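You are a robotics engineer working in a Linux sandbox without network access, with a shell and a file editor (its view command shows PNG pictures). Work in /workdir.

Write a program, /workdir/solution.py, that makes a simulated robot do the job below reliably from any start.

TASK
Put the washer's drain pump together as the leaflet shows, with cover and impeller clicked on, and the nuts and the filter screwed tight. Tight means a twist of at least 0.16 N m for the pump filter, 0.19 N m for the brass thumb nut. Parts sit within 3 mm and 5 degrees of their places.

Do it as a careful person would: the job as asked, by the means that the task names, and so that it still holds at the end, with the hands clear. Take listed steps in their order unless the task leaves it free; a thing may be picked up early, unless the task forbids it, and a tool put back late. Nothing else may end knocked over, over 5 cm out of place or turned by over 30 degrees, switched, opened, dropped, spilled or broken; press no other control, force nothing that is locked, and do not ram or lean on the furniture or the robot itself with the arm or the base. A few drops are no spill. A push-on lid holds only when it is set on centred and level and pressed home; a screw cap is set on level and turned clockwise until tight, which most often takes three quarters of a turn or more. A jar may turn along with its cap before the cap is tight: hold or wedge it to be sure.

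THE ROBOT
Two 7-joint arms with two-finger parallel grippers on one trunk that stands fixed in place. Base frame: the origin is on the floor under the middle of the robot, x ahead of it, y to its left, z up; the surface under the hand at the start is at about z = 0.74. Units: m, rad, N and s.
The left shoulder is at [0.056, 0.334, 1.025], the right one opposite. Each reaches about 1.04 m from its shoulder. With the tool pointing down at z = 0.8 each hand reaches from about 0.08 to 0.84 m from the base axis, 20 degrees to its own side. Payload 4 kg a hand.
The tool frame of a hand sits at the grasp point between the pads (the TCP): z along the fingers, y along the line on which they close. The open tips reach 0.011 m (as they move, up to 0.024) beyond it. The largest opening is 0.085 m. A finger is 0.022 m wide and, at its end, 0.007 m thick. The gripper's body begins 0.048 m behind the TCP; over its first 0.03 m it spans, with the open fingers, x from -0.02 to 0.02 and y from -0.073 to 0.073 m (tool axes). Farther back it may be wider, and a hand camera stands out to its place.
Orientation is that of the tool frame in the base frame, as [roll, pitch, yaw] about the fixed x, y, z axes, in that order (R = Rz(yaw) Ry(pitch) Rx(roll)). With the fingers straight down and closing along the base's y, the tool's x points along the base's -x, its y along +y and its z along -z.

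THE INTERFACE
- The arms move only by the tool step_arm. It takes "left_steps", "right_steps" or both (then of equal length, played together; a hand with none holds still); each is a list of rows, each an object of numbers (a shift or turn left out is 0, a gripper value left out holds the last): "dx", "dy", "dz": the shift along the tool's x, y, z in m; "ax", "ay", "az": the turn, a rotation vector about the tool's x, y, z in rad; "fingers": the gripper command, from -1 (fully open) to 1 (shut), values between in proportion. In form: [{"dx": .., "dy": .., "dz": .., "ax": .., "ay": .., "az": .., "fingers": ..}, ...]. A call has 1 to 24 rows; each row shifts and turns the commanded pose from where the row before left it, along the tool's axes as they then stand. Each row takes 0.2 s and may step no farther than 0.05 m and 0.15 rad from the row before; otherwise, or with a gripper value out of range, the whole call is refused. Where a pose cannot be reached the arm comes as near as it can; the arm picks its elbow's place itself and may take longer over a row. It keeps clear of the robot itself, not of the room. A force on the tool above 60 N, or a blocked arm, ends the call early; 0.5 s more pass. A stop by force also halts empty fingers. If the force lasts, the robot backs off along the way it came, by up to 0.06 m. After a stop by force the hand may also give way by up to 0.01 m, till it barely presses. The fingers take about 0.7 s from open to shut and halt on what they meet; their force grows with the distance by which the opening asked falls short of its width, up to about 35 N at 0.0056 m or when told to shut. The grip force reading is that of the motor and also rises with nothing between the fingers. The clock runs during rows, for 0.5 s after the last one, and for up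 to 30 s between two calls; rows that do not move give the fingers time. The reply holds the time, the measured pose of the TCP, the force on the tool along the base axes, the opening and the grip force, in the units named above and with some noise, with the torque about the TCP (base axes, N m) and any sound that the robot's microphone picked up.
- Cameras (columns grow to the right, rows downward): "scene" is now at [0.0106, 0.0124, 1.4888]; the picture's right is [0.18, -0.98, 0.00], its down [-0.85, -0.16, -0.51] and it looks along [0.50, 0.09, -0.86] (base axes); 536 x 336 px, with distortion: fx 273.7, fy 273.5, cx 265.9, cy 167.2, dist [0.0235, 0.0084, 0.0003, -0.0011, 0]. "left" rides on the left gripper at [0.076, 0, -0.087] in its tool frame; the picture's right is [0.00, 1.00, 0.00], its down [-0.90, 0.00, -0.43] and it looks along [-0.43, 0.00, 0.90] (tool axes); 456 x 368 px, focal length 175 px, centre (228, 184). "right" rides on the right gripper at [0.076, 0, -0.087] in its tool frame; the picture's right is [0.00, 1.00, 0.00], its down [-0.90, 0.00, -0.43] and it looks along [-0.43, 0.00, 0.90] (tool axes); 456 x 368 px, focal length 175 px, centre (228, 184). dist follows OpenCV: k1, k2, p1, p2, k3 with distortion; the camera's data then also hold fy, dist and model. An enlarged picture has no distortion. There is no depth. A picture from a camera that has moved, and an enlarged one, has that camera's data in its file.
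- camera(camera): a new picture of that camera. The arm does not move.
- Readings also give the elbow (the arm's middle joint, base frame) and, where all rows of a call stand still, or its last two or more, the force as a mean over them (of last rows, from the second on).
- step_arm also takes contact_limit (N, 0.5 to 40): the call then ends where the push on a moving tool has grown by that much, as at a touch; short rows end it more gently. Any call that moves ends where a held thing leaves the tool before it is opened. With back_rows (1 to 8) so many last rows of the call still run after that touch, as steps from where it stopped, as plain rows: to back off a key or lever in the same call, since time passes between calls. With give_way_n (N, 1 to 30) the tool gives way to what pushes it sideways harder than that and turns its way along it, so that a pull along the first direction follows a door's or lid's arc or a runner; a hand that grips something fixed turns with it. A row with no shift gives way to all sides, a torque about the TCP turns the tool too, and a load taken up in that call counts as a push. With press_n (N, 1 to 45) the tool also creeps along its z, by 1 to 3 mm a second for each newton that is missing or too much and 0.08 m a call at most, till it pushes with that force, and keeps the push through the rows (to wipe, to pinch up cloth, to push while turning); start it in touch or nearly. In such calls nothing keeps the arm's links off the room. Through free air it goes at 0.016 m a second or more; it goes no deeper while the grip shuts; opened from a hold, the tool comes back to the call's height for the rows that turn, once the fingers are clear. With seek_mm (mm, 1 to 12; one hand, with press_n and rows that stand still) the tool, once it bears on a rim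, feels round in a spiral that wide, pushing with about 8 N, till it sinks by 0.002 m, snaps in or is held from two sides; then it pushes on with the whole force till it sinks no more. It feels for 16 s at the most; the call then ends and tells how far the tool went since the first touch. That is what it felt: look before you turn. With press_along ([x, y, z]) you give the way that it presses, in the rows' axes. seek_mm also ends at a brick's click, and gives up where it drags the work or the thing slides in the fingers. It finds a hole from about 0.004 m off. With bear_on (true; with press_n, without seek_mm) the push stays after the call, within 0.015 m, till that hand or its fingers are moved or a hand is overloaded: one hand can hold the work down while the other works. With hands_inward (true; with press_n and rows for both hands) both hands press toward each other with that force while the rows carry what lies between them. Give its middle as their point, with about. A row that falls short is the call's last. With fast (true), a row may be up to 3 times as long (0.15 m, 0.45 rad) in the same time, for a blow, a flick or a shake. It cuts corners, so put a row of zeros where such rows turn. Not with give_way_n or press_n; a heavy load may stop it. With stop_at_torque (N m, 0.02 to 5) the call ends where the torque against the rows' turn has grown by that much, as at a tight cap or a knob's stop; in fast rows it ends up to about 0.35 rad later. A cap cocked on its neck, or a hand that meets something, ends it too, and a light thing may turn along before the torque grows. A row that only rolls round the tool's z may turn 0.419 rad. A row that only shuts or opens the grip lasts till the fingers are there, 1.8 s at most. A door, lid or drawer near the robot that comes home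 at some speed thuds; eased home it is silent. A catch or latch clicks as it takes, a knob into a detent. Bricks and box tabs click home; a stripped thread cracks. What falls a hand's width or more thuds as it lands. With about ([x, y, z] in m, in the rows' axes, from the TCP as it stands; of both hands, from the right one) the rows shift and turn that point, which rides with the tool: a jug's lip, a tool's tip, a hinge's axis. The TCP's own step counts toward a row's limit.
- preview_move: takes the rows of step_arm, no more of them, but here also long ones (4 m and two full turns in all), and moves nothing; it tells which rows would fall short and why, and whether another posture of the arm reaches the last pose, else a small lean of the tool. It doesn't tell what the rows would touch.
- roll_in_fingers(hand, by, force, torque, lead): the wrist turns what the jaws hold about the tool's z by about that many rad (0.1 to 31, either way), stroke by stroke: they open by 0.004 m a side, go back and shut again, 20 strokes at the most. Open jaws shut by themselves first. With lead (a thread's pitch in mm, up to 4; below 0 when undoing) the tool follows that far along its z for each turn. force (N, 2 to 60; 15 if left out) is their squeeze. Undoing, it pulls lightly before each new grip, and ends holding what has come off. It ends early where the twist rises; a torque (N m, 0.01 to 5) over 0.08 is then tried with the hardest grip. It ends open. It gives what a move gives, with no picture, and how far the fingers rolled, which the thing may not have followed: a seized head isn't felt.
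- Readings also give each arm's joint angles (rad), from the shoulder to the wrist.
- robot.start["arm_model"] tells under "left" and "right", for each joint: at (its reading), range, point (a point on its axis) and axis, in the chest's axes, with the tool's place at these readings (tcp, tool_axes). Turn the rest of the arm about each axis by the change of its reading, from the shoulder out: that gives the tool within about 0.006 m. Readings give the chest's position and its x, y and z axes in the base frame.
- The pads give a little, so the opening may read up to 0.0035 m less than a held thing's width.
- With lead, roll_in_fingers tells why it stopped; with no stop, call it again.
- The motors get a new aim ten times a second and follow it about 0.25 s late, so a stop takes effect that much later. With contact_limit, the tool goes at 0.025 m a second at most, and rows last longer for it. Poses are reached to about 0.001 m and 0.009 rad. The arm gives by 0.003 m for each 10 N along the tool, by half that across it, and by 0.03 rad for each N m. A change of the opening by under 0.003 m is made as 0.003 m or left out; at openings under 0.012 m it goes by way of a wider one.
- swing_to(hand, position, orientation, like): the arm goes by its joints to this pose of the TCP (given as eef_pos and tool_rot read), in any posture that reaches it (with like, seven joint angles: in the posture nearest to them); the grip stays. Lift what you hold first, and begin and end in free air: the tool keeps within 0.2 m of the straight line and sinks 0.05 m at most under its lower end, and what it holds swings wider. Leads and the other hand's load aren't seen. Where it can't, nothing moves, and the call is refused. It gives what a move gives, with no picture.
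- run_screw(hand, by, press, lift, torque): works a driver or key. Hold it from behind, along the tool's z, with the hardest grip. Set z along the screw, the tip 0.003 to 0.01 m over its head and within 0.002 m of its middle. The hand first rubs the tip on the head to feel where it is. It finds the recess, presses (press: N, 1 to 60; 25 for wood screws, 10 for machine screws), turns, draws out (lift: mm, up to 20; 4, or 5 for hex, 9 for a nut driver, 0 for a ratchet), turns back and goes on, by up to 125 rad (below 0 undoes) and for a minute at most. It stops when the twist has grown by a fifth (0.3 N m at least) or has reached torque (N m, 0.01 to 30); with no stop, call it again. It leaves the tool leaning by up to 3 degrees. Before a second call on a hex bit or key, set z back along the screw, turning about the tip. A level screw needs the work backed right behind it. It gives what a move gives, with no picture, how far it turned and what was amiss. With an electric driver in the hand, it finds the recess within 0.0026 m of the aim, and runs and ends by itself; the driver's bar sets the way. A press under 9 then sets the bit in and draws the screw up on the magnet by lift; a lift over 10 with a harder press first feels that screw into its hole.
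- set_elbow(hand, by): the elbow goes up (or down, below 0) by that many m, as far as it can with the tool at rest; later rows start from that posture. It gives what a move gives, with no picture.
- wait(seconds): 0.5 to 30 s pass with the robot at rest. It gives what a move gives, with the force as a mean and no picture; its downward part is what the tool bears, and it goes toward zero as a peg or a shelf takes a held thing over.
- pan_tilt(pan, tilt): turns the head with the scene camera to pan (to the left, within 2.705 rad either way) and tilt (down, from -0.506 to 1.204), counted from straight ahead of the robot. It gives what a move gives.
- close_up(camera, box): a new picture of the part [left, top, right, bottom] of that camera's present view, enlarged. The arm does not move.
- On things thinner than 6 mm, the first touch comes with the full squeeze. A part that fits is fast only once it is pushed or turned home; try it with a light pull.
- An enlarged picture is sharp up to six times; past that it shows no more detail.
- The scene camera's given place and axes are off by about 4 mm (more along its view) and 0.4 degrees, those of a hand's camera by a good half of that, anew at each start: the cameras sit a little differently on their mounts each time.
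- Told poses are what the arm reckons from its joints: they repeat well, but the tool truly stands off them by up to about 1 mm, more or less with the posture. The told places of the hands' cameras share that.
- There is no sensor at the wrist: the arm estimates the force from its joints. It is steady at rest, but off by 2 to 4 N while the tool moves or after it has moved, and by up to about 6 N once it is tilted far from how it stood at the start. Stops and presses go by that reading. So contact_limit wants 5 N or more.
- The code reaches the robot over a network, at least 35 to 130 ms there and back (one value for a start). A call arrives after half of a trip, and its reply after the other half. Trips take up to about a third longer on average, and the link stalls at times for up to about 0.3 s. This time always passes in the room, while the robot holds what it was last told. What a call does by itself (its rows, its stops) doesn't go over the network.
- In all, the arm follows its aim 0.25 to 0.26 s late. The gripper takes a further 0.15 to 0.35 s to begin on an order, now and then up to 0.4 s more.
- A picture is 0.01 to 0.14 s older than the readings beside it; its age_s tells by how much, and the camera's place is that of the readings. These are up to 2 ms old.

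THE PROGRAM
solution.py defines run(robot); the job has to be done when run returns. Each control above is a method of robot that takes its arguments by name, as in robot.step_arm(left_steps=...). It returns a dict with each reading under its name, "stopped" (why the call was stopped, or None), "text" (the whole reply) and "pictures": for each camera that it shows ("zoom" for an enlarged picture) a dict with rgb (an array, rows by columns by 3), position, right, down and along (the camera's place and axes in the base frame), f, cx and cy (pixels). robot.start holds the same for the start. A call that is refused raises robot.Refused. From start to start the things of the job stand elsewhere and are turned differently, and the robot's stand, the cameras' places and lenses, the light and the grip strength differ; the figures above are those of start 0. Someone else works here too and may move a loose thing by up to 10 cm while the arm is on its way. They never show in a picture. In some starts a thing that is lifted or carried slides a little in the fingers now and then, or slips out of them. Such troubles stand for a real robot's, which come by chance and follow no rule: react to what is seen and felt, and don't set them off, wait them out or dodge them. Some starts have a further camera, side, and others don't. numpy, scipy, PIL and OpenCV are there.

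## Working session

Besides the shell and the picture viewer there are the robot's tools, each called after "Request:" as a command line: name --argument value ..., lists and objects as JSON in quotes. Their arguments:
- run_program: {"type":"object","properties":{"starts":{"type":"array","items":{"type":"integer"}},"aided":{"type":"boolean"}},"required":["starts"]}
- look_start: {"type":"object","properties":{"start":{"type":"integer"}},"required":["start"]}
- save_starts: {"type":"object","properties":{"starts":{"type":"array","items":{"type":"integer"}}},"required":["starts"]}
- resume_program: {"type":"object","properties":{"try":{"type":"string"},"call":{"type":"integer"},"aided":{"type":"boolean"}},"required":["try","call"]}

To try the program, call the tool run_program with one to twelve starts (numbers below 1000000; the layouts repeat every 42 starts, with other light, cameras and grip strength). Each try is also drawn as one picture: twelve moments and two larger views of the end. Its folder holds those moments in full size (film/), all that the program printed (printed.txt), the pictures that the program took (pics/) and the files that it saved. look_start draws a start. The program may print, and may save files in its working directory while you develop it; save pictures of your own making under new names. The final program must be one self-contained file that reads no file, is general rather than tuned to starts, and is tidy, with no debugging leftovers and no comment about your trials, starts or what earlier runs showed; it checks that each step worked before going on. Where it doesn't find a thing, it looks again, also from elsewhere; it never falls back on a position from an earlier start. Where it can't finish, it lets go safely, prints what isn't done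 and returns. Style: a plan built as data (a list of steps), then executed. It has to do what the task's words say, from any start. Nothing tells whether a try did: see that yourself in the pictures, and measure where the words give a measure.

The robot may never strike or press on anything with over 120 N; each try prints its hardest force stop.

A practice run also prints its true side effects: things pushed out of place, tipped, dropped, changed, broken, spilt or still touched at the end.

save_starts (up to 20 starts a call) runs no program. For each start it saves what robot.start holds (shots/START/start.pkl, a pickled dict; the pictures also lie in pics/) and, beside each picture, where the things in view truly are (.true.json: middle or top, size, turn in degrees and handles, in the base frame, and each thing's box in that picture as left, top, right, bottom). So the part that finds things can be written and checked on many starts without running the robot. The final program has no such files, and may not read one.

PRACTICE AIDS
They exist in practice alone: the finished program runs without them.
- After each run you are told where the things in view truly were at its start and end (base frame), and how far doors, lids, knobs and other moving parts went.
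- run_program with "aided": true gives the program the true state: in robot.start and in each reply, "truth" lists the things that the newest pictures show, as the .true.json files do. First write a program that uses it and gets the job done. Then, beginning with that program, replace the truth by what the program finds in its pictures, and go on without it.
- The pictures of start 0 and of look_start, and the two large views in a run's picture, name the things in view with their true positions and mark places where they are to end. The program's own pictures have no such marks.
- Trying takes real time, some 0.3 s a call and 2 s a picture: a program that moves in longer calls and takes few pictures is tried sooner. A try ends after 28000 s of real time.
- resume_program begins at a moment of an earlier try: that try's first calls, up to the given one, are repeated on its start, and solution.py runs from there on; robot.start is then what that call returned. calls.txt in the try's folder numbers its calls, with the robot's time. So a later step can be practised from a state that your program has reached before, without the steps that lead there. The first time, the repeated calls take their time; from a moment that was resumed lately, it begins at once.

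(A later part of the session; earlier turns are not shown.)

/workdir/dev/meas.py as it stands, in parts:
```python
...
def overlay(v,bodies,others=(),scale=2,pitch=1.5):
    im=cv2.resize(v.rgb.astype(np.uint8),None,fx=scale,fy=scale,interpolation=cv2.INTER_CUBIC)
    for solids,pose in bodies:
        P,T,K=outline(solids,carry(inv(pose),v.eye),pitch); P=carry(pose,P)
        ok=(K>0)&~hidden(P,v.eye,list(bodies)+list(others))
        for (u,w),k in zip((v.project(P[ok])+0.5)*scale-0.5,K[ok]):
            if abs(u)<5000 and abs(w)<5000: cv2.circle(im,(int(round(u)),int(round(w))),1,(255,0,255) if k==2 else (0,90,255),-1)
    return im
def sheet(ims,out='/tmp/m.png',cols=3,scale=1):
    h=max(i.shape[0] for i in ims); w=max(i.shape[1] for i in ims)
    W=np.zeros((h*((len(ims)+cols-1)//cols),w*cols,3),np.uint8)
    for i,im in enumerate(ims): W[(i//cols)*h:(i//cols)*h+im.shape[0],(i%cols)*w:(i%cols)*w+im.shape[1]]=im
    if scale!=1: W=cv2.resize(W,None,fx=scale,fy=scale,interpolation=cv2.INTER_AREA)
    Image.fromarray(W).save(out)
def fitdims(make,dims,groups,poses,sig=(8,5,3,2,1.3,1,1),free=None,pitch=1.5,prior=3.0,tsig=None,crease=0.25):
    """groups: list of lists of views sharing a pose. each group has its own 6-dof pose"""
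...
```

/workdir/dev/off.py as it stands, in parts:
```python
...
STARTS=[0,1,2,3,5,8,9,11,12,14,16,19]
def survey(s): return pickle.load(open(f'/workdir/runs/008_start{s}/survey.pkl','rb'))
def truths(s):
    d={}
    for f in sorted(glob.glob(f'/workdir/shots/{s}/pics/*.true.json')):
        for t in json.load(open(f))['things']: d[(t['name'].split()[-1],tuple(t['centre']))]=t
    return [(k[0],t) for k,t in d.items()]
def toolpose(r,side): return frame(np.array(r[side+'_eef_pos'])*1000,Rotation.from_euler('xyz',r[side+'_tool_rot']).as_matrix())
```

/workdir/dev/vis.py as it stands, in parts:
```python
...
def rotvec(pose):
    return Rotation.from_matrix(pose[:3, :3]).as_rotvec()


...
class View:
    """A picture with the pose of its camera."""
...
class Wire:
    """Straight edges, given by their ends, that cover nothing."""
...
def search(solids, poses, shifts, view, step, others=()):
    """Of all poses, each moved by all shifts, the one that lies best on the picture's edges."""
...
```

```bash
cd /workdir && cat dev/meas.py && cat dev/off.py && cat dev/explib.py && cat /tmp/p.py && cat dev/e6.py && cat dev/mont.py
```

```text
import sys,pickle,json,glob
sys.path.insert(0,'/workdir/dev')
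from vis import *
from PIL import Image
from scipy.optimize import least_squares
def lv(n,run='006_start0'):
    return View(pickle.load(open(f'/workdir/runs/{run}/v_{n}.pkl','rb'))['pic'])
def lp(path):
    d=json.load(open(path.replace('.png','.json'))); d['rgb']=np.array(Image.open(path).convert('RGB')); return View(d)
def tri(obs):
    A=[];b=[]
    for v,uv in obs:
        d=unit(v.pose[:3,:3]@np.r_[(np.array(uv)-v.centre)/v.f,1]); P=np.eye(3)-np.outer(d,d); A.append(P); b.append(P@v.eye)
    return np.linalg.lstsq(np.vstack(A),np.concatenate(b),rcond=None)[0]
def overlay(v,bodies,others=(),scale=2,pitch=1.5):
    im=cv2.resize(v.rgb.astype(np.uint8),None,fx=scale,fy=scale,interpolation=cv2.INTER_CUBIC)
    for solids,pose in bodies:
        P,T,K=outline(solids,carry(inv(pose),v.eye),pitch); P=carry(pose,P)
        ok=(K>0)&~hidden(P,v.eye,list(bodies)+list(others))
        for (u,w),k in zip((v.project(P[ok])+0.5)*scale-0.5,K[ok]):
            if abs(u)<5000 and abs(w)<5000: cv2.circle(im,(int(round(u)),int(round(w))),1,(255,0,255) if k==2 else (0,90,255),-1)
    return im
def sheet(ims,out='/tmp/m.png',cols=3,scale=1):
    h=max(i.shape[0] for i in ims); w=max(i.shape[1] for i in ims)
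    W=np.zeros((h*((len(ims)+cols-1)//cols),w*cols,3),np.uint8)
    for i,im in enumerate(ims): W[(i//cols)*h:(i//cols)*h+im.shape[0],(i%cols)*w:(i%cols)*w+im.shape[1]]=im
    if scale!=1: W=cv2.resize(W,None,fx=scale,fy=scale,interpolation=cv2.INTER_AREA)
    Image.fromarray(W).save(out)
def fitdims(make,dims,groups,poses,sig=(8,5,3,2,1.3,1,1),free=None,pitch=1.5,prior=3.0,tsig=None,crease=0.25):
    """groups: list of lists of views sharing a pose. each group has its own 6-dof pose"""
    names=list(dims if free is None else free); d0=np.array([dims[n] for n in names],float)
    x=np.r_[d0,np.zeros(6*len(groups))]; nd=len(names)
    tsig=np.array([5,5,5,0.01,0.01,0.2]) if tsig is None else np.array(tsig)
    def state(x):
        D=dict(dims); D.update(zip(names,x[:nd])); 
        return make(**D),[p@frame(x[nd+6*i:nd+6*i+3],x[nd+6*i+3:nd+6*i+6]) for i,p in enumerate(poses)]
    def pts(S,pose,v):
        P,T,K=outline(S,carry(inv(pose),v.eye),pitch); return carry(pose,P),T@pose[:3,:3].T,K
    for s in sig:
      for rep in range(2):
        S,PS=state(x); obs=[]
        for gi,g in enumerate(groups):
            for v in g:
                P,T,K=pts(S,PS[gi],v); uv=v.project(P)
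                ok=(K>0)&~hidden(P,v.eye,[(S,PS[gi])]+getattr(v,'others',[]))&v.shows(uv)
                if not ok.any(): continue
                n=v.normals(P[ok],T[ok]); o,st=v.steps(uv[ok],n,int(3*s)+1)
                w=st*np.exp(-0.5*(o/s)**2); tot=w.sum(1)
                tgt=(w*o).sum(1)/np.maximum(tot,1e-9); wt=tot/(tot+0.15)*np.where(K[ok]==2,1,crease)
                obs.append((gi,v,ok,n,(uv[ok]*n).sum(1)+tgt,np.sqrt(wt)/s))
        def res(x):
            S,PS=state(x); r=[]
            for gi,v,ok,n,t,w in obs:
                P=pts(S,PS[gi],v)[0]
                if len(P)!=len(ok): return None
                r.append(((v.project(P[ok])*n).sum(1)-t)*w)
            return np.concatenate(r+[(x[:nd]-d0)/prior,(x[nd:].reshape(-1,6)/tsig).ravel()])
        r0=res(x); J=[]
        for i in range(len(x)):
            e=np.zeros(len(x)); e[i]=1e-4; r=res(x+e)
            if r is None: e[i]=-1e-4; r=res(x+e)
            J.append((r-r0)/e[i])
        J=np.array(J).T; x=x-np.linalg.lstsq(J,r0,rcond=None)[0]
    sd=np.sqrt(np.diag(np.linalg.inv(J.T@J)))
    print('rms',round(float(np.sqrt((r0**2).mean())),3),', '.join(f'{n}={v:.2f}({s:.2f})' for n,v,s in zip(names,x,sd)))
    S,PS=state(x); D=dict(dims); D.update(zip(names,x[:nd]))
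    return S,PS,D

def bundle(make,dims,groups,pose,cam=np.zeros(6),sig=(5,3,2,1.3,1),free=None,pitch=2.0,prior=1.0,crease=0.25,gs=0.35,camsig=1.0,psig=(5,5,5,0.003,0.003,0.2),reps=1):
    names=list(dims if free is None else free); d0=np.array([dims[n] for n in names],float); nd=len(names)
    x=np.r_[d0,np.zeros(12+6*len(groups))]
    pr=np.r_[[prior]*nd,psig,np.array([3,3,3,.005,.005,.005])*camsig,[gs,gs,gs,gs/400,gs/400,gs/400]*len(groups)]; x0=x.copy()
    F=lambda v:frame(v[:3],v[3:])
    def state(x,gis=None):
        D=dict(dims); D.update(zip(names,x[:nd])); S=make(**D); out={}
        C=F(cam+x[nd+6:nd+12])
        for gi,g in enumerate(groups):
            ps=pose@F(x[nd:nd+6])@F(x[nd+12+6*gi:nd+18+6*gi])
            # equivalent pose for uncorrected camera
            ps=g[0].told@inv(C)@inv(g[0].told)@ps
            if gis is None or gi in gis:
                P,T,K=outline(S,carry(inv(ps),g[0].eye),pitch)
                out[gi]=(ps,carry(ps,P),T@ps[:3,:3].T,K)
        return S,out,D
    for s in np.repeat(sig,reps):
        S,O,D=state(x); obs=[]
        for gi,g in enumerate(groups):
            ps,P,T,K=O[gi]; vis=(K>0)&~hidden(P,g[0].eye,[(S,ps)]+getattr(g[0],'others',[]))
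            for v in g:
                uv=v.project(P); ok=vis&v.shows(uv)
                if not ok.any(): continue
                n=v.normals(P[ok],T[ok]); o,st=v.steps(uv[ok],n,int(3*s)+1)
                w=st*np.exp(-0.5*(o/s)**2); tot=w.sum(1)
                tgt=(w*o).sum(1)/np.maximum(tot,1e-9); wt=tot/(tot+0.15)*np.where(K[ok]==2,1,crease)
                obs.append((gi,v,ok,n,(uv[ok]*n).sum(1)+tgt,np.sqrt(wt)/s))
        def res(x,gis=None):
            O2=dict(O); O2.update(state(x,gis)[1]); r=[]
            for gi,v,ok,n,t,w in obs:
                P=O2[gi][1]
                if len(P)!=len(ok): return None
                r.append(((v.project(P[ok])*n).sum(1)-t)*w)
            return np.concatenate(r+[(x-x0)/pr])
        r0=res(x); J=[]
        for i in range(len(x)):
            gis=None if i<nd+12 else [(i-nd-12)//6]
            e=np.zeros(len(x)); e[i]=1e-5; r=res(x+e,gis)
            if r is None: e[i]=-1e-5; r=res(x+e,gis)
            J.append((r-r0)/e[i])
        J=np.array(J).T; x=x-np.linalg.solve(J.T@J,J.T@r0)
    sd=np.sqrt(np.diag(np.linalg.inv(J.T@J)))
    print('rms',round(float(np.sqrt((r0**2).mean())),3),', '.join(f'{n}={v:.2f}({s:.2f})' for n,v,s in zip(names,x,sd)))
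    S,O,D=state(x); pose=pose@F(x[nd:nd+6]); cam=cam+x[nd+6:nd+12]
    print('pose',pose[:3,3],np.degrees(rotvec(pose)),'cam',cam[:3],np.degrees(cam[3:]),'sd',sd[nd+6:nd+9],np.degrees(sd[nd+9:nd+12]))
    print('groups',x[nd+12:].reshape(-1,6)[:,:3].tolist().__repr__() if 0 else np.round(x[nd+12:].reshape(-1,6)[:,:3],2).tolist())
    return S,[O[i][0] for i in range(len(groups))],D,pose,cam
import sys,pickle,json,glob,time
sys.path.insert(0,'/workdir/dev')
from meas import *
np.set_printoptions(precision=2,suppress=True,linewidth=170)
exec(open('/workdir/dev/shapes.py').read())
STARTS=[0,1,2,3,5,8,9,11,12,14,16,19]
def survey(s): return pickle.load(open(f'/workdir/runs/008_start{s}/survey.pkl','rb'))
def truths(s):
    d={}
    for f in sorted(glob.glob(f'/workdir/shots/{s}/pics/*.true.json')):
        for t in json.load(open(f))['things']: d[(t['name'].split()[-1],tuple(t['centre']))]=t
    return [(k[0],t) for k,t in d.items()]
def toolpose(r,side): return frame(np.array(r[side+'_eef_pos'])*1000,Rotation.from_euler('xyz',r[side+'_tool_rot']).as_matrix())
import numpy as np, cv2, pickle, time
from scipy.spatial.transform import Rotation as Rot
def unit(v):
    v=np.asarray(v,float); return v/np.linalg.norm(v)
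def down(yaw=0.0):
    return Rot.from_euler('z',yaw).as_matrix()@np.diag([-1.,1,-1])
CAM_P=np.array([0.076,0,-0.087])
CAM_R=np.array([[0,1,0],[-0.9023,0,-0.4311],[-0.4311,0,0.9023]]).T
class Arm:
    def __init__(s,robot,side):
        s.robot=robot; s.side=side; s.take(robot.start)
    def take(s,r):
        if s.side+'_eef_pos' in r:
            s.r=r
            s.p=np.array(r[s.side+'_eef_pos']); s.R=Rot.from_euler('xyz',r[s.side+'_tool_rot']).as_matrix()
            s.f=np.array(r[s.side+'_contact_force']); s.gap=r[s.side+'_finger_gap']; s.q=r[s.side+'_joint angles']; s.tq=np.array(r[s.side+'_torque'])
        return r
    def rows(s,p,R,step=0.045,turn=0.14,p0=None,R0=None):
        p0=s.p if p0 is None else p0; R0=s.R if R0 is None else R0
        rv=Rot.from_matrix(R0.T@R).as_rotvec(); d=np.asarray(p)-p0
        n=int(max(1,np.ceil(np.linalg.norm(d)/step),np.ceil(np.linalg.norm(rv)/turn)))
        out=[]
        for i in range(n):
            Ri=R0@Rot.from_rotvec(rv*i/n).as_matrix()
            t=Ri.T@d/n
            out.append(dict(zip(('dx','dy','dz','ax','ay','az'),map(float,[*t,*(rv/n)]))))
        return out
    def step(s,rows,**k):
        r=s.take(s.robot.step_arm(**{s.side+'_steps':rows},**k))
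        if r['stopped']: print('   stopped:',r['stopped'])
        return r
    def go(s,p,R=None,step=0.045,**k):
        R=s.R if R is None else R
        rows=s.rows(p,R,step)
        for i in range(0,len(rows),24):
            r=s.step(rows[i:i+24],**k)
            if r['stopped']: break
        return r
    def err(s,p,R):
        return np.round((s.p-p)*1000,1), np.round(np.degrees(Rot.from_matrix(R.T@s.R).magnitude()),2)
    def cam_pose(s,target,dist,Rtool):
        along=Rtool@CAM_R[:,2]
        return np.asarray(target)-dist*along-Rtool@CAM_P
    def zoom_at(s,point,mag=6):
        c=s.p+s.R@CAM_P; q=(s.R@CAM_R).T@(np.asarray(point)-c)
        u,v=228+174.8*q[0]/q[2],184+174.8*q[1]/q[2]
        w,h=228/mag,184/mag
        u=np.clip(u,w,456-w); v=np.clip(v,h,368-h)
        return s.robot.close_up(camera=s.side,box=[int(round(x)) for x in (u-w,v-h,u+w,v+h)])['pictures']['zoom']
def truth(robot):
    d={}
    for t in robot.start['truth']:
        d.setdefault(t['name'].split()[-1],[]).append(t)
    return d
def extra(r):
    keys=('t:','left_','right_','chest','head pan')
    return ' | '.join(l for l in r['text'].split('\n') if not l.startswith(keys))
def show(a,tag=''):
    print(f"{tag} t={a.r['t']} p={np.round(a.p*1000,1)} rpy={np.round(np.degrees(Rot.from_matrix(a.R).as_euler('xyz')),1)} f={a.f} tq={a.tq} gap={a.gap} gf={a.r[a.side+'_gripper_force']} {extra(a.r)}")
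exec(open('dev/off.py').read())
# pad dims from the 24 pad pictures
def pads(t0,t1,rr,base,g=42.55,tip=11.0):
    L=[]
    for s in(1,-1):
        c=np.array([11-rr,0,tip-rr])+rr*np.array([0.64,0,0.77])
        L+=[[(-11,s*g,-16),(-11,s*g,tip-5)],[(-6,s*g,tip),(6,s*g,tip)],[(11,s*(g+t0),-25),(11,s*(g+t0),tip-6)],[(11,s*(g+t1),-25),(11,s*(g+t1),tip-6)],
            [c+[0,s*(g+1),0],c+[0,s*(g+t1-0.5),0]],[(11,s*(g+t0+0.5),base),(11,s*(g+t1-0.5),base)]]
    return [Wire(*L)]
ims=[]
for s in (0,3,12):
    S=survey(s)
    for side in('left','right'):
        d=S[side,0,2]; v=View(d['pic']); tool=toolpose(d['r'],side)
        sol=pads(1.2,7.3,4.5,-26.5)
        g=np.arange(-5,5.1,0.7); sh=np.array([(a,b,c) for a in g for b in g for c in np.arange(-8,8.1,1.5)])@v.pose[:3,:3].T
        p=search(sol,[tool],sh,v,0.8)
        p,share=fit(sol,p,[v],v.pose,[3,3,4,.004,.004,.004],reach=1.0)
        C=inv(v.told)@tool@inv(p)@v.told; print(s,side,C[:3,3],np.degrees(rotvec(C)),round(share,2))
        ims.append(overlay(v,[(sol,p)],scale=3,pitch=1)[330:1000])
sheet(ims[:4],cols=1,scale=0.8)
def run(robot):
    L=Arm(robot,'left'); R=Arm(robot,'right'); out={'truth':robot.start.get('truth')}
    for A,s in((L,1),(R,-1)):
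        try:
            t=A.r['t']
            A.take(robot.swing_to(hand=A.side,position=[0.40,0.3*s,1.0],orientation=list(Rot.from_matrix(down(np.pi)).as_euler('xyz')),like=[0,0.4,0,1.6,0,1.2,0])); print(A.side,A.q,A.r['t'],A.r['stopped'])
        except robot.Refused as e: print(A.side,'refused',e,A.q)
    for A,s in((L,1),(R,-1)):
        for k,x in enumerate((0.40,0.60)):
            A.go([x,0.22*s+0.03,0.96],down(np.pi)); A.take(robot.wait(seconds=0.5)); print(A.q)
            boxes=[[0,0,260,210],[196,0,456,210]]+([[128,150,328,311]] if k==0 else [])
            for j,b in enumerate(boxes):
                r=robot.close_up(camera=A.side,box=b)
                out[A.side,k,j]=dict(pic=r['pictures']['zoom'],r={k:v for k,v in A.r.items() if k!='pictures'},truth=r.get('truth'))
        A.go([0.40,0.42*s,1.0],down(np.pi))
    pickle.dump(out,open('survey.pkl','wb'))
import sys,glob
from PIL import Image, ImageDraw
def mont(files,out,cols=3,scale=1.0):
    ims=[Image.open(f).convert('RGB') for f in files]
    w=int(max(i.width for i in ims)*scale); h=int(max(i.height for i in ims)*scale)
    W=Image.new('RGB',(w*cols,h*((len(ims)+cols-1)//cols)))
    for i,(f,im) in enumerate(zip(files,ims)):
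        im=im.resize((int(im.width*scale),int(im.height*scale)),Image.LANCZOS)
        ImageDraw.Draw(im).text((2,2),f.split('/')[-1],fill=(255,0,255))
        W.paste(im,((i%cols)*w,(i//cols)*h))
    W.save(out)
if __name__=='__main__':
    mont(sys.argv[4:],sys.argv[1],int(sys.argv[2]),float(sys.argv[3]))
```

```bash
cd /workdir && ls runs runs/008_start0 runs/008_start0/pics pics | head -80; python -c "
exec(open('dev/off.py').read())
S=survey(0)
ims=[S[k]['pic']['rgb'] for k in S if k!='truth' and k[2]<2]
print([i.shape for i in ims]); sheet([np.array(i) for i in ims],cols=2,scale=0.7)
print(S['truth'][:2]); print(S['left',0,0]['r'].keys()); print(S['left',0,0]['pic'].keys())
"
```

```text
pics:

runs:
001_start0
003_start0
004_start0
005_start0
006_start0
007_start0
008_start0
008_start1
008_start11
008_start12
008_start14
008_start16
008_start19
008_start2
008_start3
008_start5
008_start8
008_start9

runs/008_start0:
calls.txt
film
film.png
pics
printed.txt
solution.py
survey.pkl

runs/008_start0/pics:
000_left.json
000_left.png
000_right.json
000_right.png
000_scene.json
000_scene.png
007_zoom.json
007_zoom.png
008_zoom.json
008_zoom.png
009_zoom.json
009_zoom.png
012_zoom.json
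012_zoom.png
014_zoom.json
014_zoom.png
018_zoom.json
018_zoom.png
019_zoom.json
019_zoom.png
020_zoom.json
020_zoom.png
024_zoom.json
024_zoom.png
025_zoom.json
025_zoom.png
[(368, 456, 3), (368, 456, 3), (368, 456, 3), (368, 456, 3), (368, 456, 3), (368, 456, 3), (368, 456, 3), (368, 456, 3)]
[{'name': 'magnet rotor', 'centre': [0.456, 0.262, 0.767], 'size': [0.02, 0.02, 0.055], 'yaw': -42.0, 'tilt': 0, 'foot_top_z': [0.74, 0.795]}, {'name': 'shaft guide', 'centre': [0.395, 0.022, 0.748], 'size': [0.032, 0.032, 0.016], 'yaw': 156.0, 'tilt': 0, 'foot_top_z': [0.74, 0.756]}]
dict_keys(['stopped', 'text', 't', 'left_eef_pos', 'left_tool_rot', 'left_contact_force', 'left_mean force', 'left_torque', 'left_finger_gap', 'left_gripper_force', 'left_joint angles', 'left_elbow', 'right_eef_pos', 'right_tool_rot', 'right_contact_force', 'right_mean force', 'right_torque', 'right_finger_gap', 'right_gripper_force', 'right_joint angles', 'right_elbow', 'chest position', 'chest axes', 'head pan, tilt', 'truth'])
dict_keys(['position', 'right', 'down', 'along', 'f', 'cx', 'cy', 'age_s', 'rgb'])
```

View /tmp/m.png

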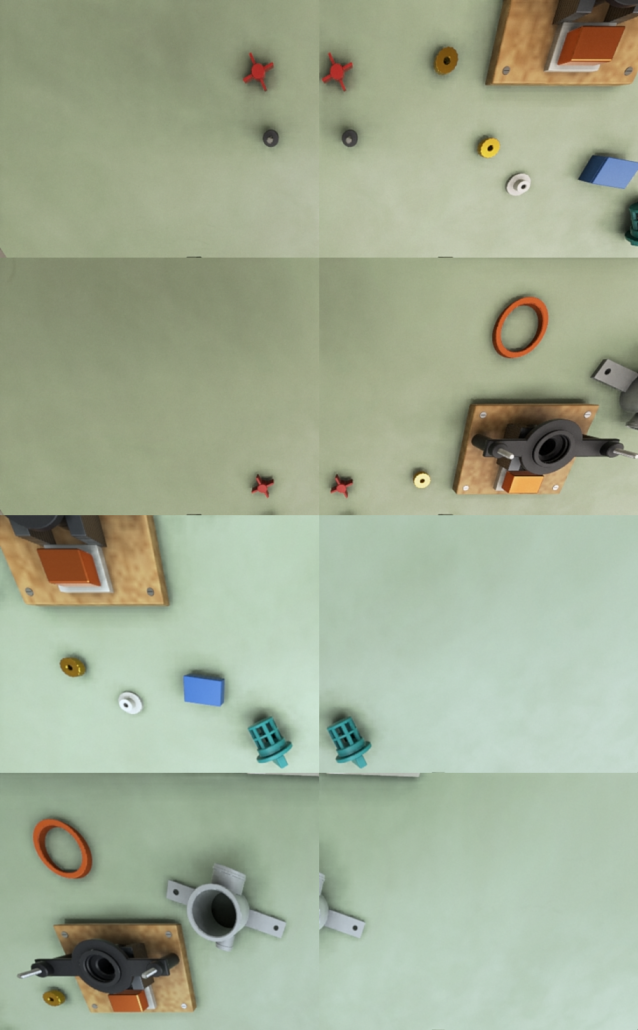

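View /workdir/start0/pics/000_scene.png

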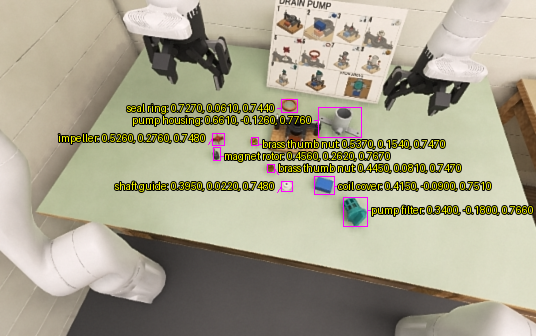

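```bash
cd /workdir && python -c "
exec(open('dev/off.py').read())
ims=[]
for s in (0,3,12,16):
    S=survey(s)
    for side in('left',):
        d=S[side,0,2]; ims.append(cv2.resize(np.array(d['pic']['rgb']),None,fx=2,fy=2,interpolation=cv2.INTER_CUBIC)[200:700])
        print(d['pic']['f'],d['pic']['cx'],d['pic']['cy'],d['r'][side+'_finger_gap'])
sheet(ims,cols=2,scale=0.9)
"
```

```text
398.5 228.0 78.0 0.0851
398.5 228.0 78.0 0.0851
398.5 228.0 78.0 0.0851
398.5 228.0 78.0 0.0851
```

View /tmp/m.png

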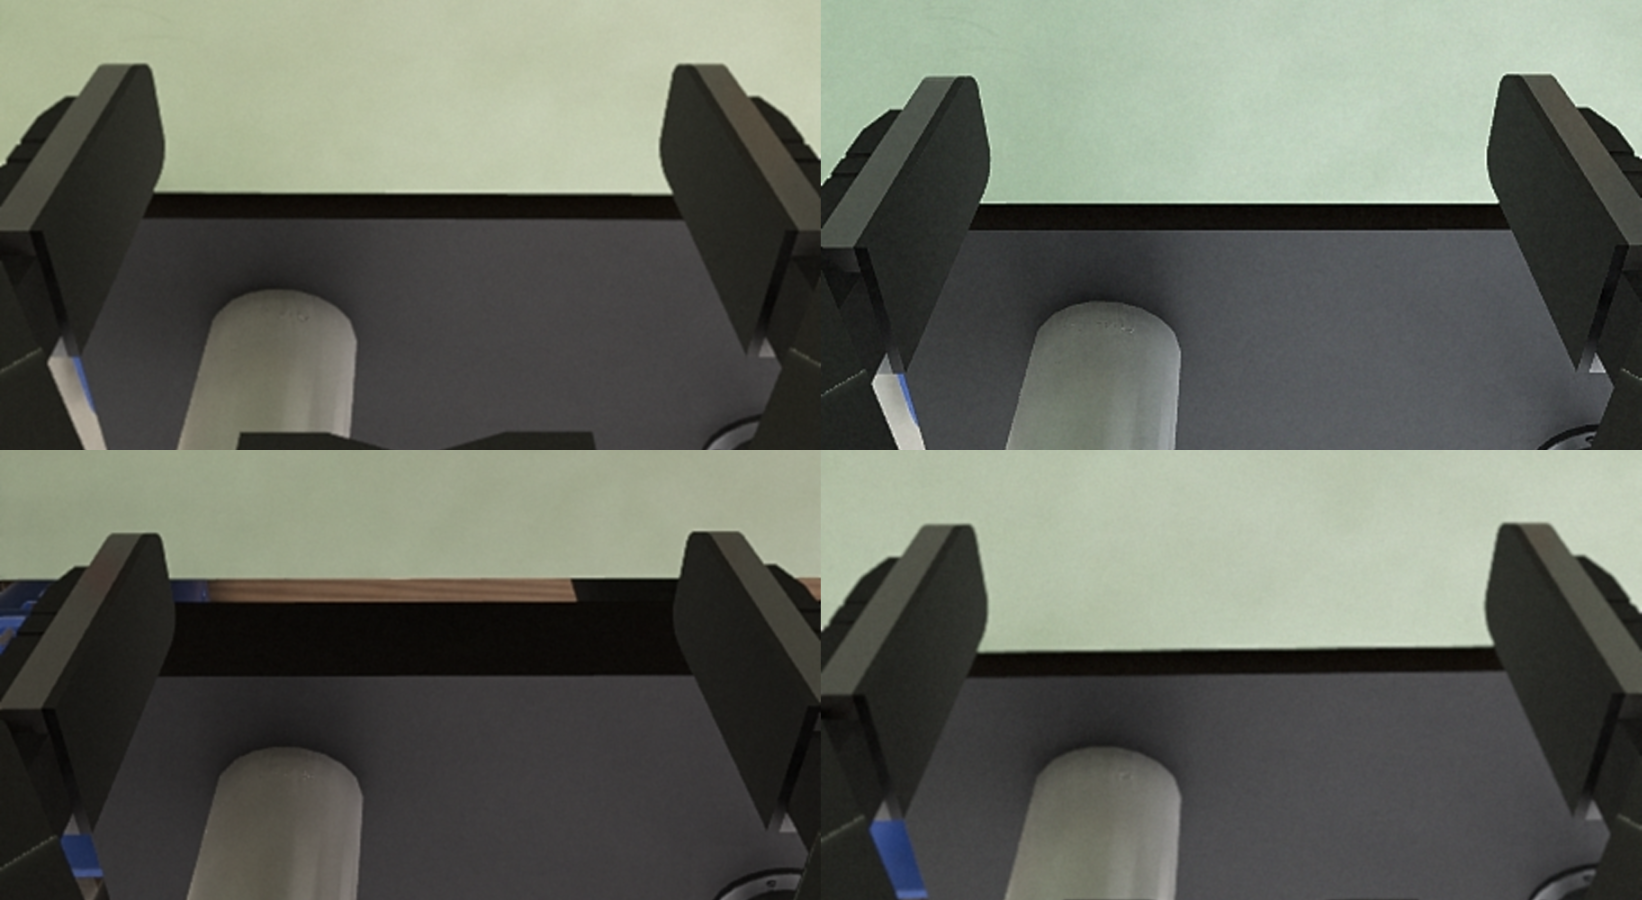

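```bash
cd /workdir && cat > /tmp/p2.py <<'E'
exec(open('dev/off.py').read())
def pads(t1=6.3,c1=9.9,c2=9.9,g=42.55,tip=11.0,back=-11,front=11,t0=1.2,ty=0.0):
    L=[]
    for s in(1,-1):
        L+=[[(back,s*g,-16),(back,s*g,tip-5)],[(-6,s*g,tip+ty),(6,s*g,tip+ty)],[(front,s*(g+t0),-25),(front,s*(g+t0),tip-6)],[(front,s*(g+t1),-25),(front,s*(g+t1),tip-6)],
            [(c1,s*(g+1),c2),(c1,s*(g+5.5),c2)]]
    return [Wire(*L)]
G=[];P=[]
for s in STARTS:
    S=survey(s)
    for side in('left','right'):
        d=S[side,0,2]; v=View(d['pic']); tool=toolpose(d['r'],side)
        sol=pads()
        g=np.arange(-5,5.1,0.7); sh=np.array([(a,b,c) for a in g for b in g for c in np.arange(-8,8.1,1.5)])@v.pose[:3,:3].T
        p=search(sol,[tool],sh,v,0.8)
        p,share=fit(sol,p,[v],v.pose,[3,3,4,.001,.001,.004],reach=1.0)
        C=inv(v.told)@tool@inv(p)@v.told; print(s,side,C[:3,3],np.degrees(rotvec(C)),round(share,2))
        G.append([v]); P.append(p)
S_,PS,D=fitdims(pads,dict(t1=6.3,c2=9.9,t0=1.2,ty=0.),G[:12],P[:12],sig=(2,1.3,1),tsig=[5,5,5,.003,.003,.003],pitch=1.0,crease=1)
sheet([overlay(G[i][0],[(S_,PS[i])],scale=4,pitch=1)[480:1100,:700] for i in (0,1,6,7)],cols=2)
E
python /tmp/p2.py
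```

```text
0 left [0.6  2.62 0.7 ] [0.01 0.01 0.07] 0.95
0 right [ 1.74  0.98 -3.58] [0.01 0.01 0.16] 0.93
1 left [ 0.98  1.24 -2.78] [0.   0.   0.04] 0.94
1 right [-0.85  0.13 -0.79] [ 0.  0. -0.] 0.94
2 left [-0.59 -1.74  3.17] [ 0.01 -0.   -0.06] 0.93
2 right [1.81 0.75 0.06] [ 0.01 -0.   -0.04] 0.94
3 left [-0.37  0.02  0.48] [ 0.01 -0.    0.03] 0.93
3 right [-0.23  1.12 -3.01] [0.01 0.01 0.1 ] 0.93
5 left [3.43 0.64 0.27] [0.01 0.01 0.11] 0.93
5 right [ 0.02  0.6  -1.76] [0.01 0.01 0.15] 0.92
8 left [ 1.61  0.01 -0.02] [0.01 0.01 0.09] 0.95
8 right [-2.08  2.69 -1.37] [ 0.01 -0.01 -0.17] 0.94
9 left [1.02 1.3  1.16] [0.01 0.01 0.1 ] 0.95
9 right [ 2.83  3.81 -6.09] [ 0.01 -0.02 -0.25] 0.94
11 left [ 2.12 -1.59 -2.44] [ 0.   -0.01 -0.13] 0.93
11 right [-1.35  0.36  0.3 ] [ 0.01 -0.   -0.06] 0.95
12 left [-1.91 -1.42  0.62] [0.01 0.   0.09] 0.94
12 right [1.01 1.79 1.52] [ 0.   -0.    0.05] 0.95
14 left [ 0.64 -0.36 -1.36] [ 0.01 -0.   -0.05] 0.94
14 right [-0.88  0.27  3.34] [ 0.01 -0.02 -0.25] 0.94
16 left [0.22 1.3  1.2 ] [ 0.01 -0.    0.  ] 0.94
16 right [1.49 2.08 0.08] [0.01 0.01 0.15] 0.95
19 left [-0.72  3.48  1.9 ] [ 0.01 -0.   -0.05] 0.93
19 right [-2.01  3.36 -2.69] [ 0.01 -0.   -0.01] 0.95
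rms 0.221 t1=6.56(0.03), c2=9.33(1.19), t0=1.47(0.02), ty=0.28(1.19)
```

View /tmp/m.png

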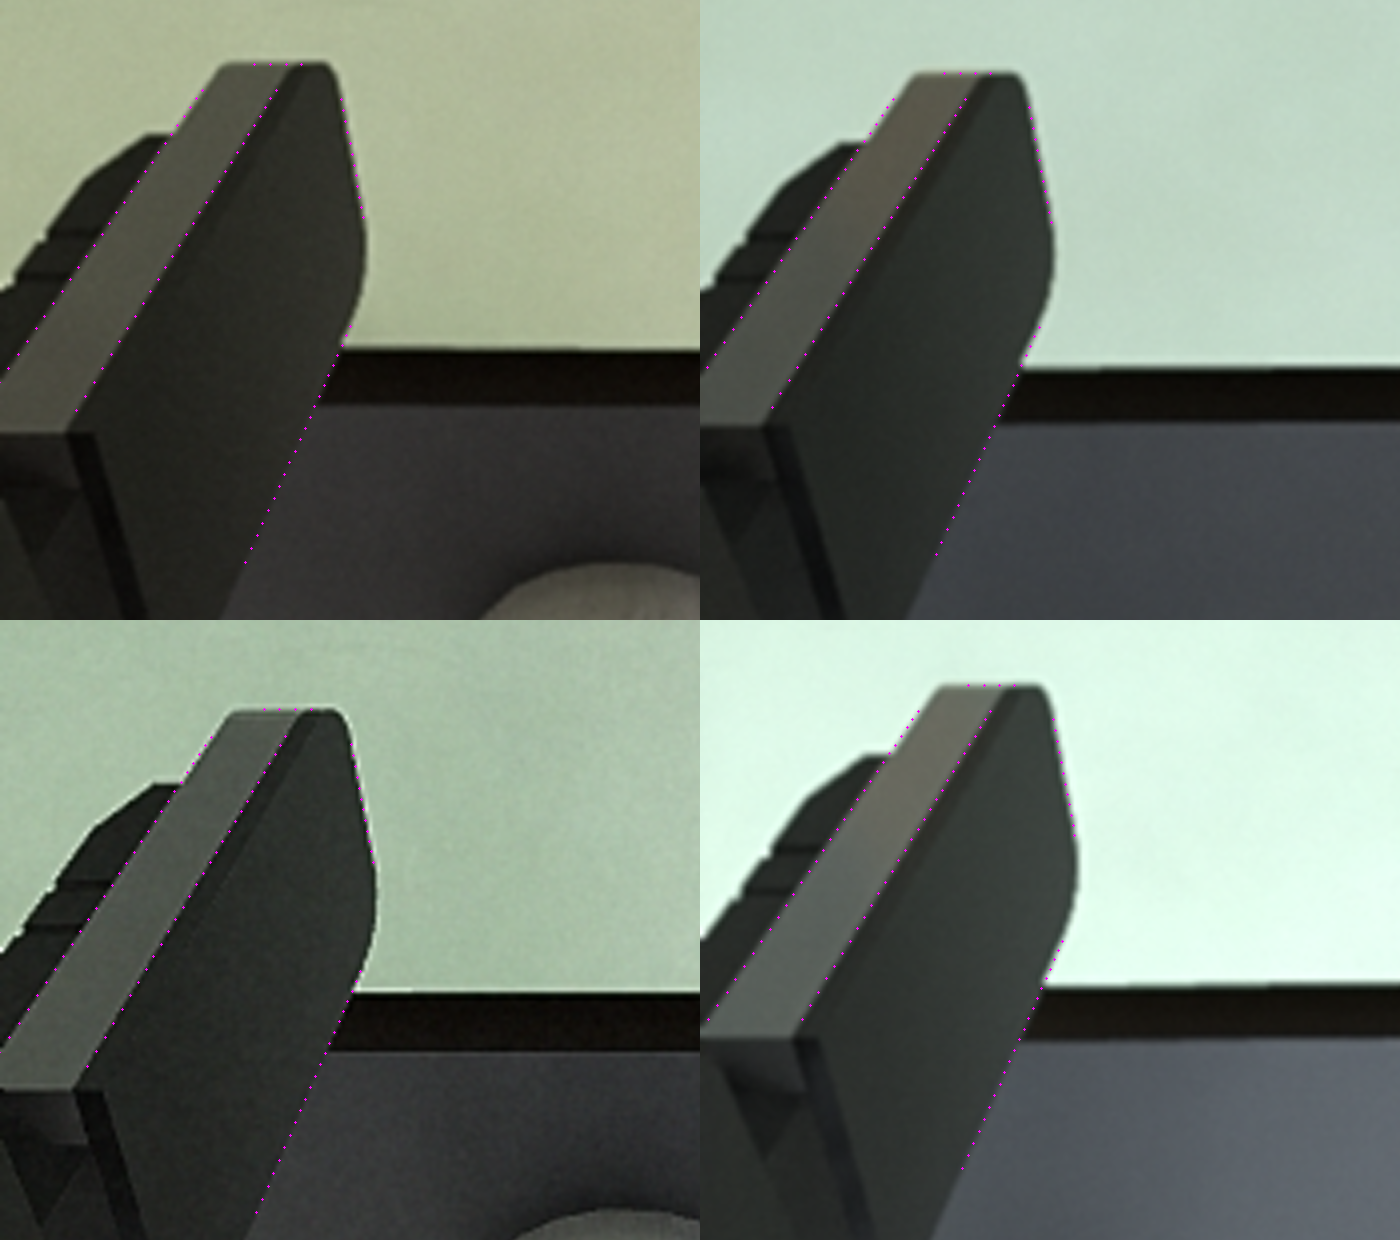

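```bash
cd /workdir
python - <<'E'
exec(open('dev/off.py').read())
for s in range(20):
    T=truths(s); o=[]
    for n,t in T:
        if n in('leaflet',) or 'leaf' in t['name']: o.insert(0,f"LEAF {t['centre']} {t['yaw']} {t.get('tilt')}")
        else: o.append(f"{n[:3]}({t['centre'][0]*1000:.0f},{t['centre'][1]*1000:.0f})")
    print(s,' '.join(o))
st=pickle.load(open('shots/0/start.pkl','rb'))
print(st['arm_model']['left'])
E
```

```text
0 rot(456,262) gui(395,22) rin(727,61) hou(661,-126) cov(415,-90) imp(526,276) fil(340,-180) nut(537,154) nut(445,81)
1 rot(403,325) gui(483,268) rin(454,184) hou(682,-103) cov(411,88) imp(628,233) fil(457,-29) nut(769,-240) nut(484,99)
2 rot(615,171) gui(762,-11) rin(486,102) hou(559,-310) cov(735,207) imp(775,70) fil(510,-84) nut(616,123) nut(730,-172)
3 rot(425,-79) gui(348,176) rin(650,253) hou(643,-211) cov(624,365) imp(713,78) fil(453,-238) nut(674,-10) nut(434,26)
4 rot(682,372) gui(684,-19) rin(716,259) hou(641,-147) cov(457,75) imp(501,200) fil(502,-184) nut(713,142) nut(560,192)
5 rot(478,247) gui(546,170) rin(747,82) hou(688,-180) cov(672,315) imp(591,384) fil(459,-97) nut(703,196) nut(476,187)
6 rot(649,-158) gui(348,241) rin(644,138) hou(628,-305) cov(699,-97) imp(420,44) fil(452,-181) nut(682,49) nut(587,-165)
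7 rot(644,97) gui(536,8) rin(607,231) hou(694,-337) cov(473,-126) imp(704,209) fil(712,-194) nut(410,-59) nut(462,-66)
8 rot(560,278) gui(612,253) rin(429,38) hou(780,-176) cov(453,190) imp(569,349) fil(431,-219) nut(535,-134) nut(443,-65)
9 LEAF [0.875, 0.117, 0.873] -96.0 0 rot(533,-160) gui(622,271) rin(654,175) hou(579,-311) cov(528,271) imp(716,346) fil(418,28) nut(329,-53) nut(546,191)
10 rot(709,250) gui(620,157) rin(509,-75) hou(700,-318) cov(723,-98) imp(427,292) fil(722,18) nut(447,3) nut(538,-145)
11 rot(712,-78) gui(518,282) rin(625,383) hou(681,-321) cov(774,306) imp(667,145) fil(489,-268) nut(500,155) nut(497,-119)
12 rot(591,20) gui(700,379) rin(508,326) hou(708,-44) cov(516,186) imp(582,409) fil(565,-179) nut(466,83) nut(531,-10)
13 rot(699,112) gui(617,279) rin(422,231) hou(559,-97) cov(411,10) imp(542,252) fil(663,-204) nut(422,-100) nut(518,-261)
14 rot(657,266) gui(749,32) rin(745,245) hou(666,-105) cov(541,388) imp(459,158) fil(557,-6) nut(421,242) nut(734,142)
15 rot(480,108) gui(464,57) rin(697,149) hou(619,-178) cov(539,204) imp(597,282) fil(388,-137) nut(502,-76) nut(631,202)
16 rot(707,172) gui(535,511) rin(389,335) hou(522,-103) cov(680,302) imp(494,367) fil(456,61) nut(663,44) nut(651,-8)
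17 rot(538,-134) gui(479,170) rin(462,86) hou(727,-180) cov(524,-25) imp(716,234) fil(555,-285) nut(558,43) nut(591,-161)
18 rot(375,264) gui(541,329) rin(683,258) hou(610,-129) cov(400,119) imp(660,403) fil(333,-53) nut(449,226) nut(472,22)
19 rot(514,-213) gui(689,153) rin(401,172) hou(612,-275) cov(342,38) imp(727,70) fil(695,-70) nut(428,-300) nut(402,5)
{'at': [-0.72466, 0.45344, -1.55928, 1.49348, 0.45379, 1.63398, 2.34014], 'range': [[-3.05433, 3.05433], [-2.19911, 2.19911], [-3.05433, 3.05433], [0.03491, 2.53073], [-3.05433, 3.05433], [-2.04204, 2.04204], [-3.05433, 3.05433]], 'point': [[0.06, 0.33, -0.1284], [0.0564, 0.334, 0.0], [0.1212, 0.3999, 0.1891], [0.186, 0.4571, 0.381], [0.3264, 0.3038, 0.3972], [0.3998, 0.2277, 0.404], [0.3997, 0.2274, 0.2366]], 'axis': [[0.0, 0.0, -1.0], [-0.6629, 0.7487, 0.0], [0.328, 0.2904, 0.8989], [0.6654, 0.6045, -0.4381], [0.6939, -0.7172, 0.0643], [0.7187, 0.6953, -0.0006], [0.0004, -0.0013, -1.0]], 'slides': [False, False, False, False, False, False, False], 'tcp': [0.3998, 0.2272, 0.0945], 'tool_axes': [[-1.0, 0.0004, -0.0004], [0.0004, 1.0, -0.0013], [0.0004, -0.0013, -1.0]]}
```

```bash
cd /workdir && python - <<'E'
exec(open('dev/off.py').read())
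ims=[]
for s in (2,8,11,14,9,5):
    S=survey(s)
    ims.append(np.hstack([S['left',1,1]['pic']['rgb'],S['right',1,0]['pic']['rgb']]))
sheet(ims,cols=2,scale=0.8)
print([t for n,t in truths(9) if 'leaf' in t['name']])
for s in STARTS:
    S=survey(s); print(s,[ (t['name'],t['centre'],t['yaw']) for k in S if k!='truth' for t in (S[k]['truth'] or []) if 'leaf' in t['name'] or 'base' in t['name']][:1])
E
```

```text
[{'name': 'drain pump leaflet', 'centre': [0.875, 0.117, 0.873], 'size': [0.42, 0.193, 0.265], 'yaw': -96.0, 'tilt': 0, 'foot_top_z': [0.74, 1.005], 'box': [211, 127, 316, 218]}]
0 [('drain pump leaflet', [0.894, -0.051, 0.873], -92.0)]
1 [('drain pump leaflet', [0.866, 0.017, 0.873], -90.0)]
2 [('drain pump leaflet', [0.935, 0.022, 0.873], -94.0)]
3 [('drain pump leaflet', [0.872, 0.022, 0.873], -94.0)]
5 [('drain pump leaflet', [0.928, 0.157, 0.873], -85.0)]
8 [('drain pump leaflet', [0.886, 0.15, 0.873], -90.0)]
9 [('drain pump leaflet', [0.875, 0.117, 0.873], -96.0)]
11 [('drain pump leaflet', [0.901, -0.051, 0.873], -92.0)]
12 [('drain pump leaflet', [0.928, 0.105, 0.873], -94.0)]
14 [('drain pump leaflet', [0.934, 0.135, 0.873], -83.0)]
16 [('drain pump leaflet', [0.867, 0.213, 0.873], -96.0)]
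19 [('drain pump leaflet', [0.889, 0.001, 0.873], -86.0)]
```

View /tmp/m.png

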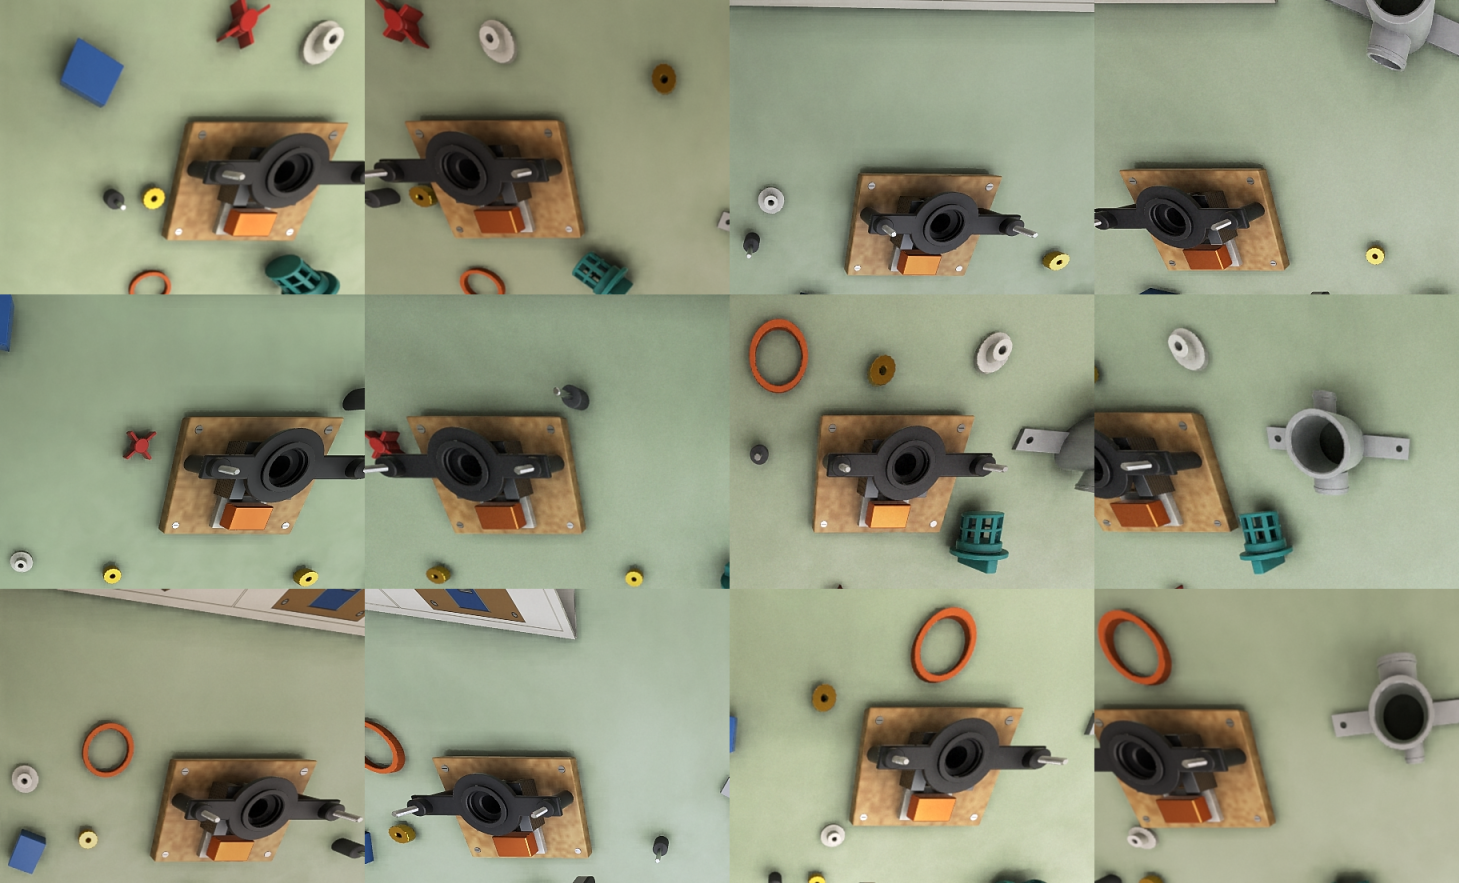

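```bash
cd /workdir
python - <<'E'
exec(open('dev/off.py').read())
# pad bias
def pads(t1=6.56,c1=9.9,c2=9.33,g=42.55,tip=11.28,back=-11,front=11,t0=1.47):
    L=[]
    for s in(1,-1):
        L+=[[(back,s*g,-16),(back,s*g,6)],[(-6,s*g,tip),(6,s*g,tip)],[(front,s*(g+t0),-25),(front,s*(g+t0),5)],[(front,s*(g+t1),-25),(front,s*(g+t1),5)],
            [(c1,s*(g+1),c2),(c1,s*(g+5.5),c2)]]
    return [Wire(*L)]
R=[]
for s in STARTS:
    S=survey(s)
    for side in('left','right'):
        d=S[side,0,2]; v=View(d['pic']); tool=toolpose(d['r'],side)
        sol=pads()
        g=np.arange(-7,7.1,0.7); sh=np.array([(a,b,c) for a in g for b in g for c in np.arange(-9,9.1,1.5)])@v.pose[:3,:3].T
        p=search(sol,[tool],sh,v,0.8)
        p,share=fit(sol,p,[v],v.pose,[3,3,4,.001,.001,.004],reach=1.0)
        C=inv(v.told)@tool@inv(p)@v.told; R.append([*C[:3,3],np.degrees(rotvec(C))[2],share])
R=np.array(R); print(R[:2]); print(R.mean(0),R.std(0),R.min(0))
print(inv(tool)@v.told)
E
```

```text
[[ 0.58  2.41  0.48  0.06  0.98]
 [ 1.79  0.71 -3.73  0.2   0.98]]
[ 0.36  0.66 -0.52  0.01  0.98] [1.47 1.54 2.23 0.12 0.01] [-2.02 -2.18 -6.36 -0.3   0.97]
[[ -0.    -0.9   -0.43  75.53]
 [  1.    -0.     0.    -0.31]
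 [ -0.    -0.43   0.9  -85.62]
 [  0.     0.     0.     1.  ]]
```

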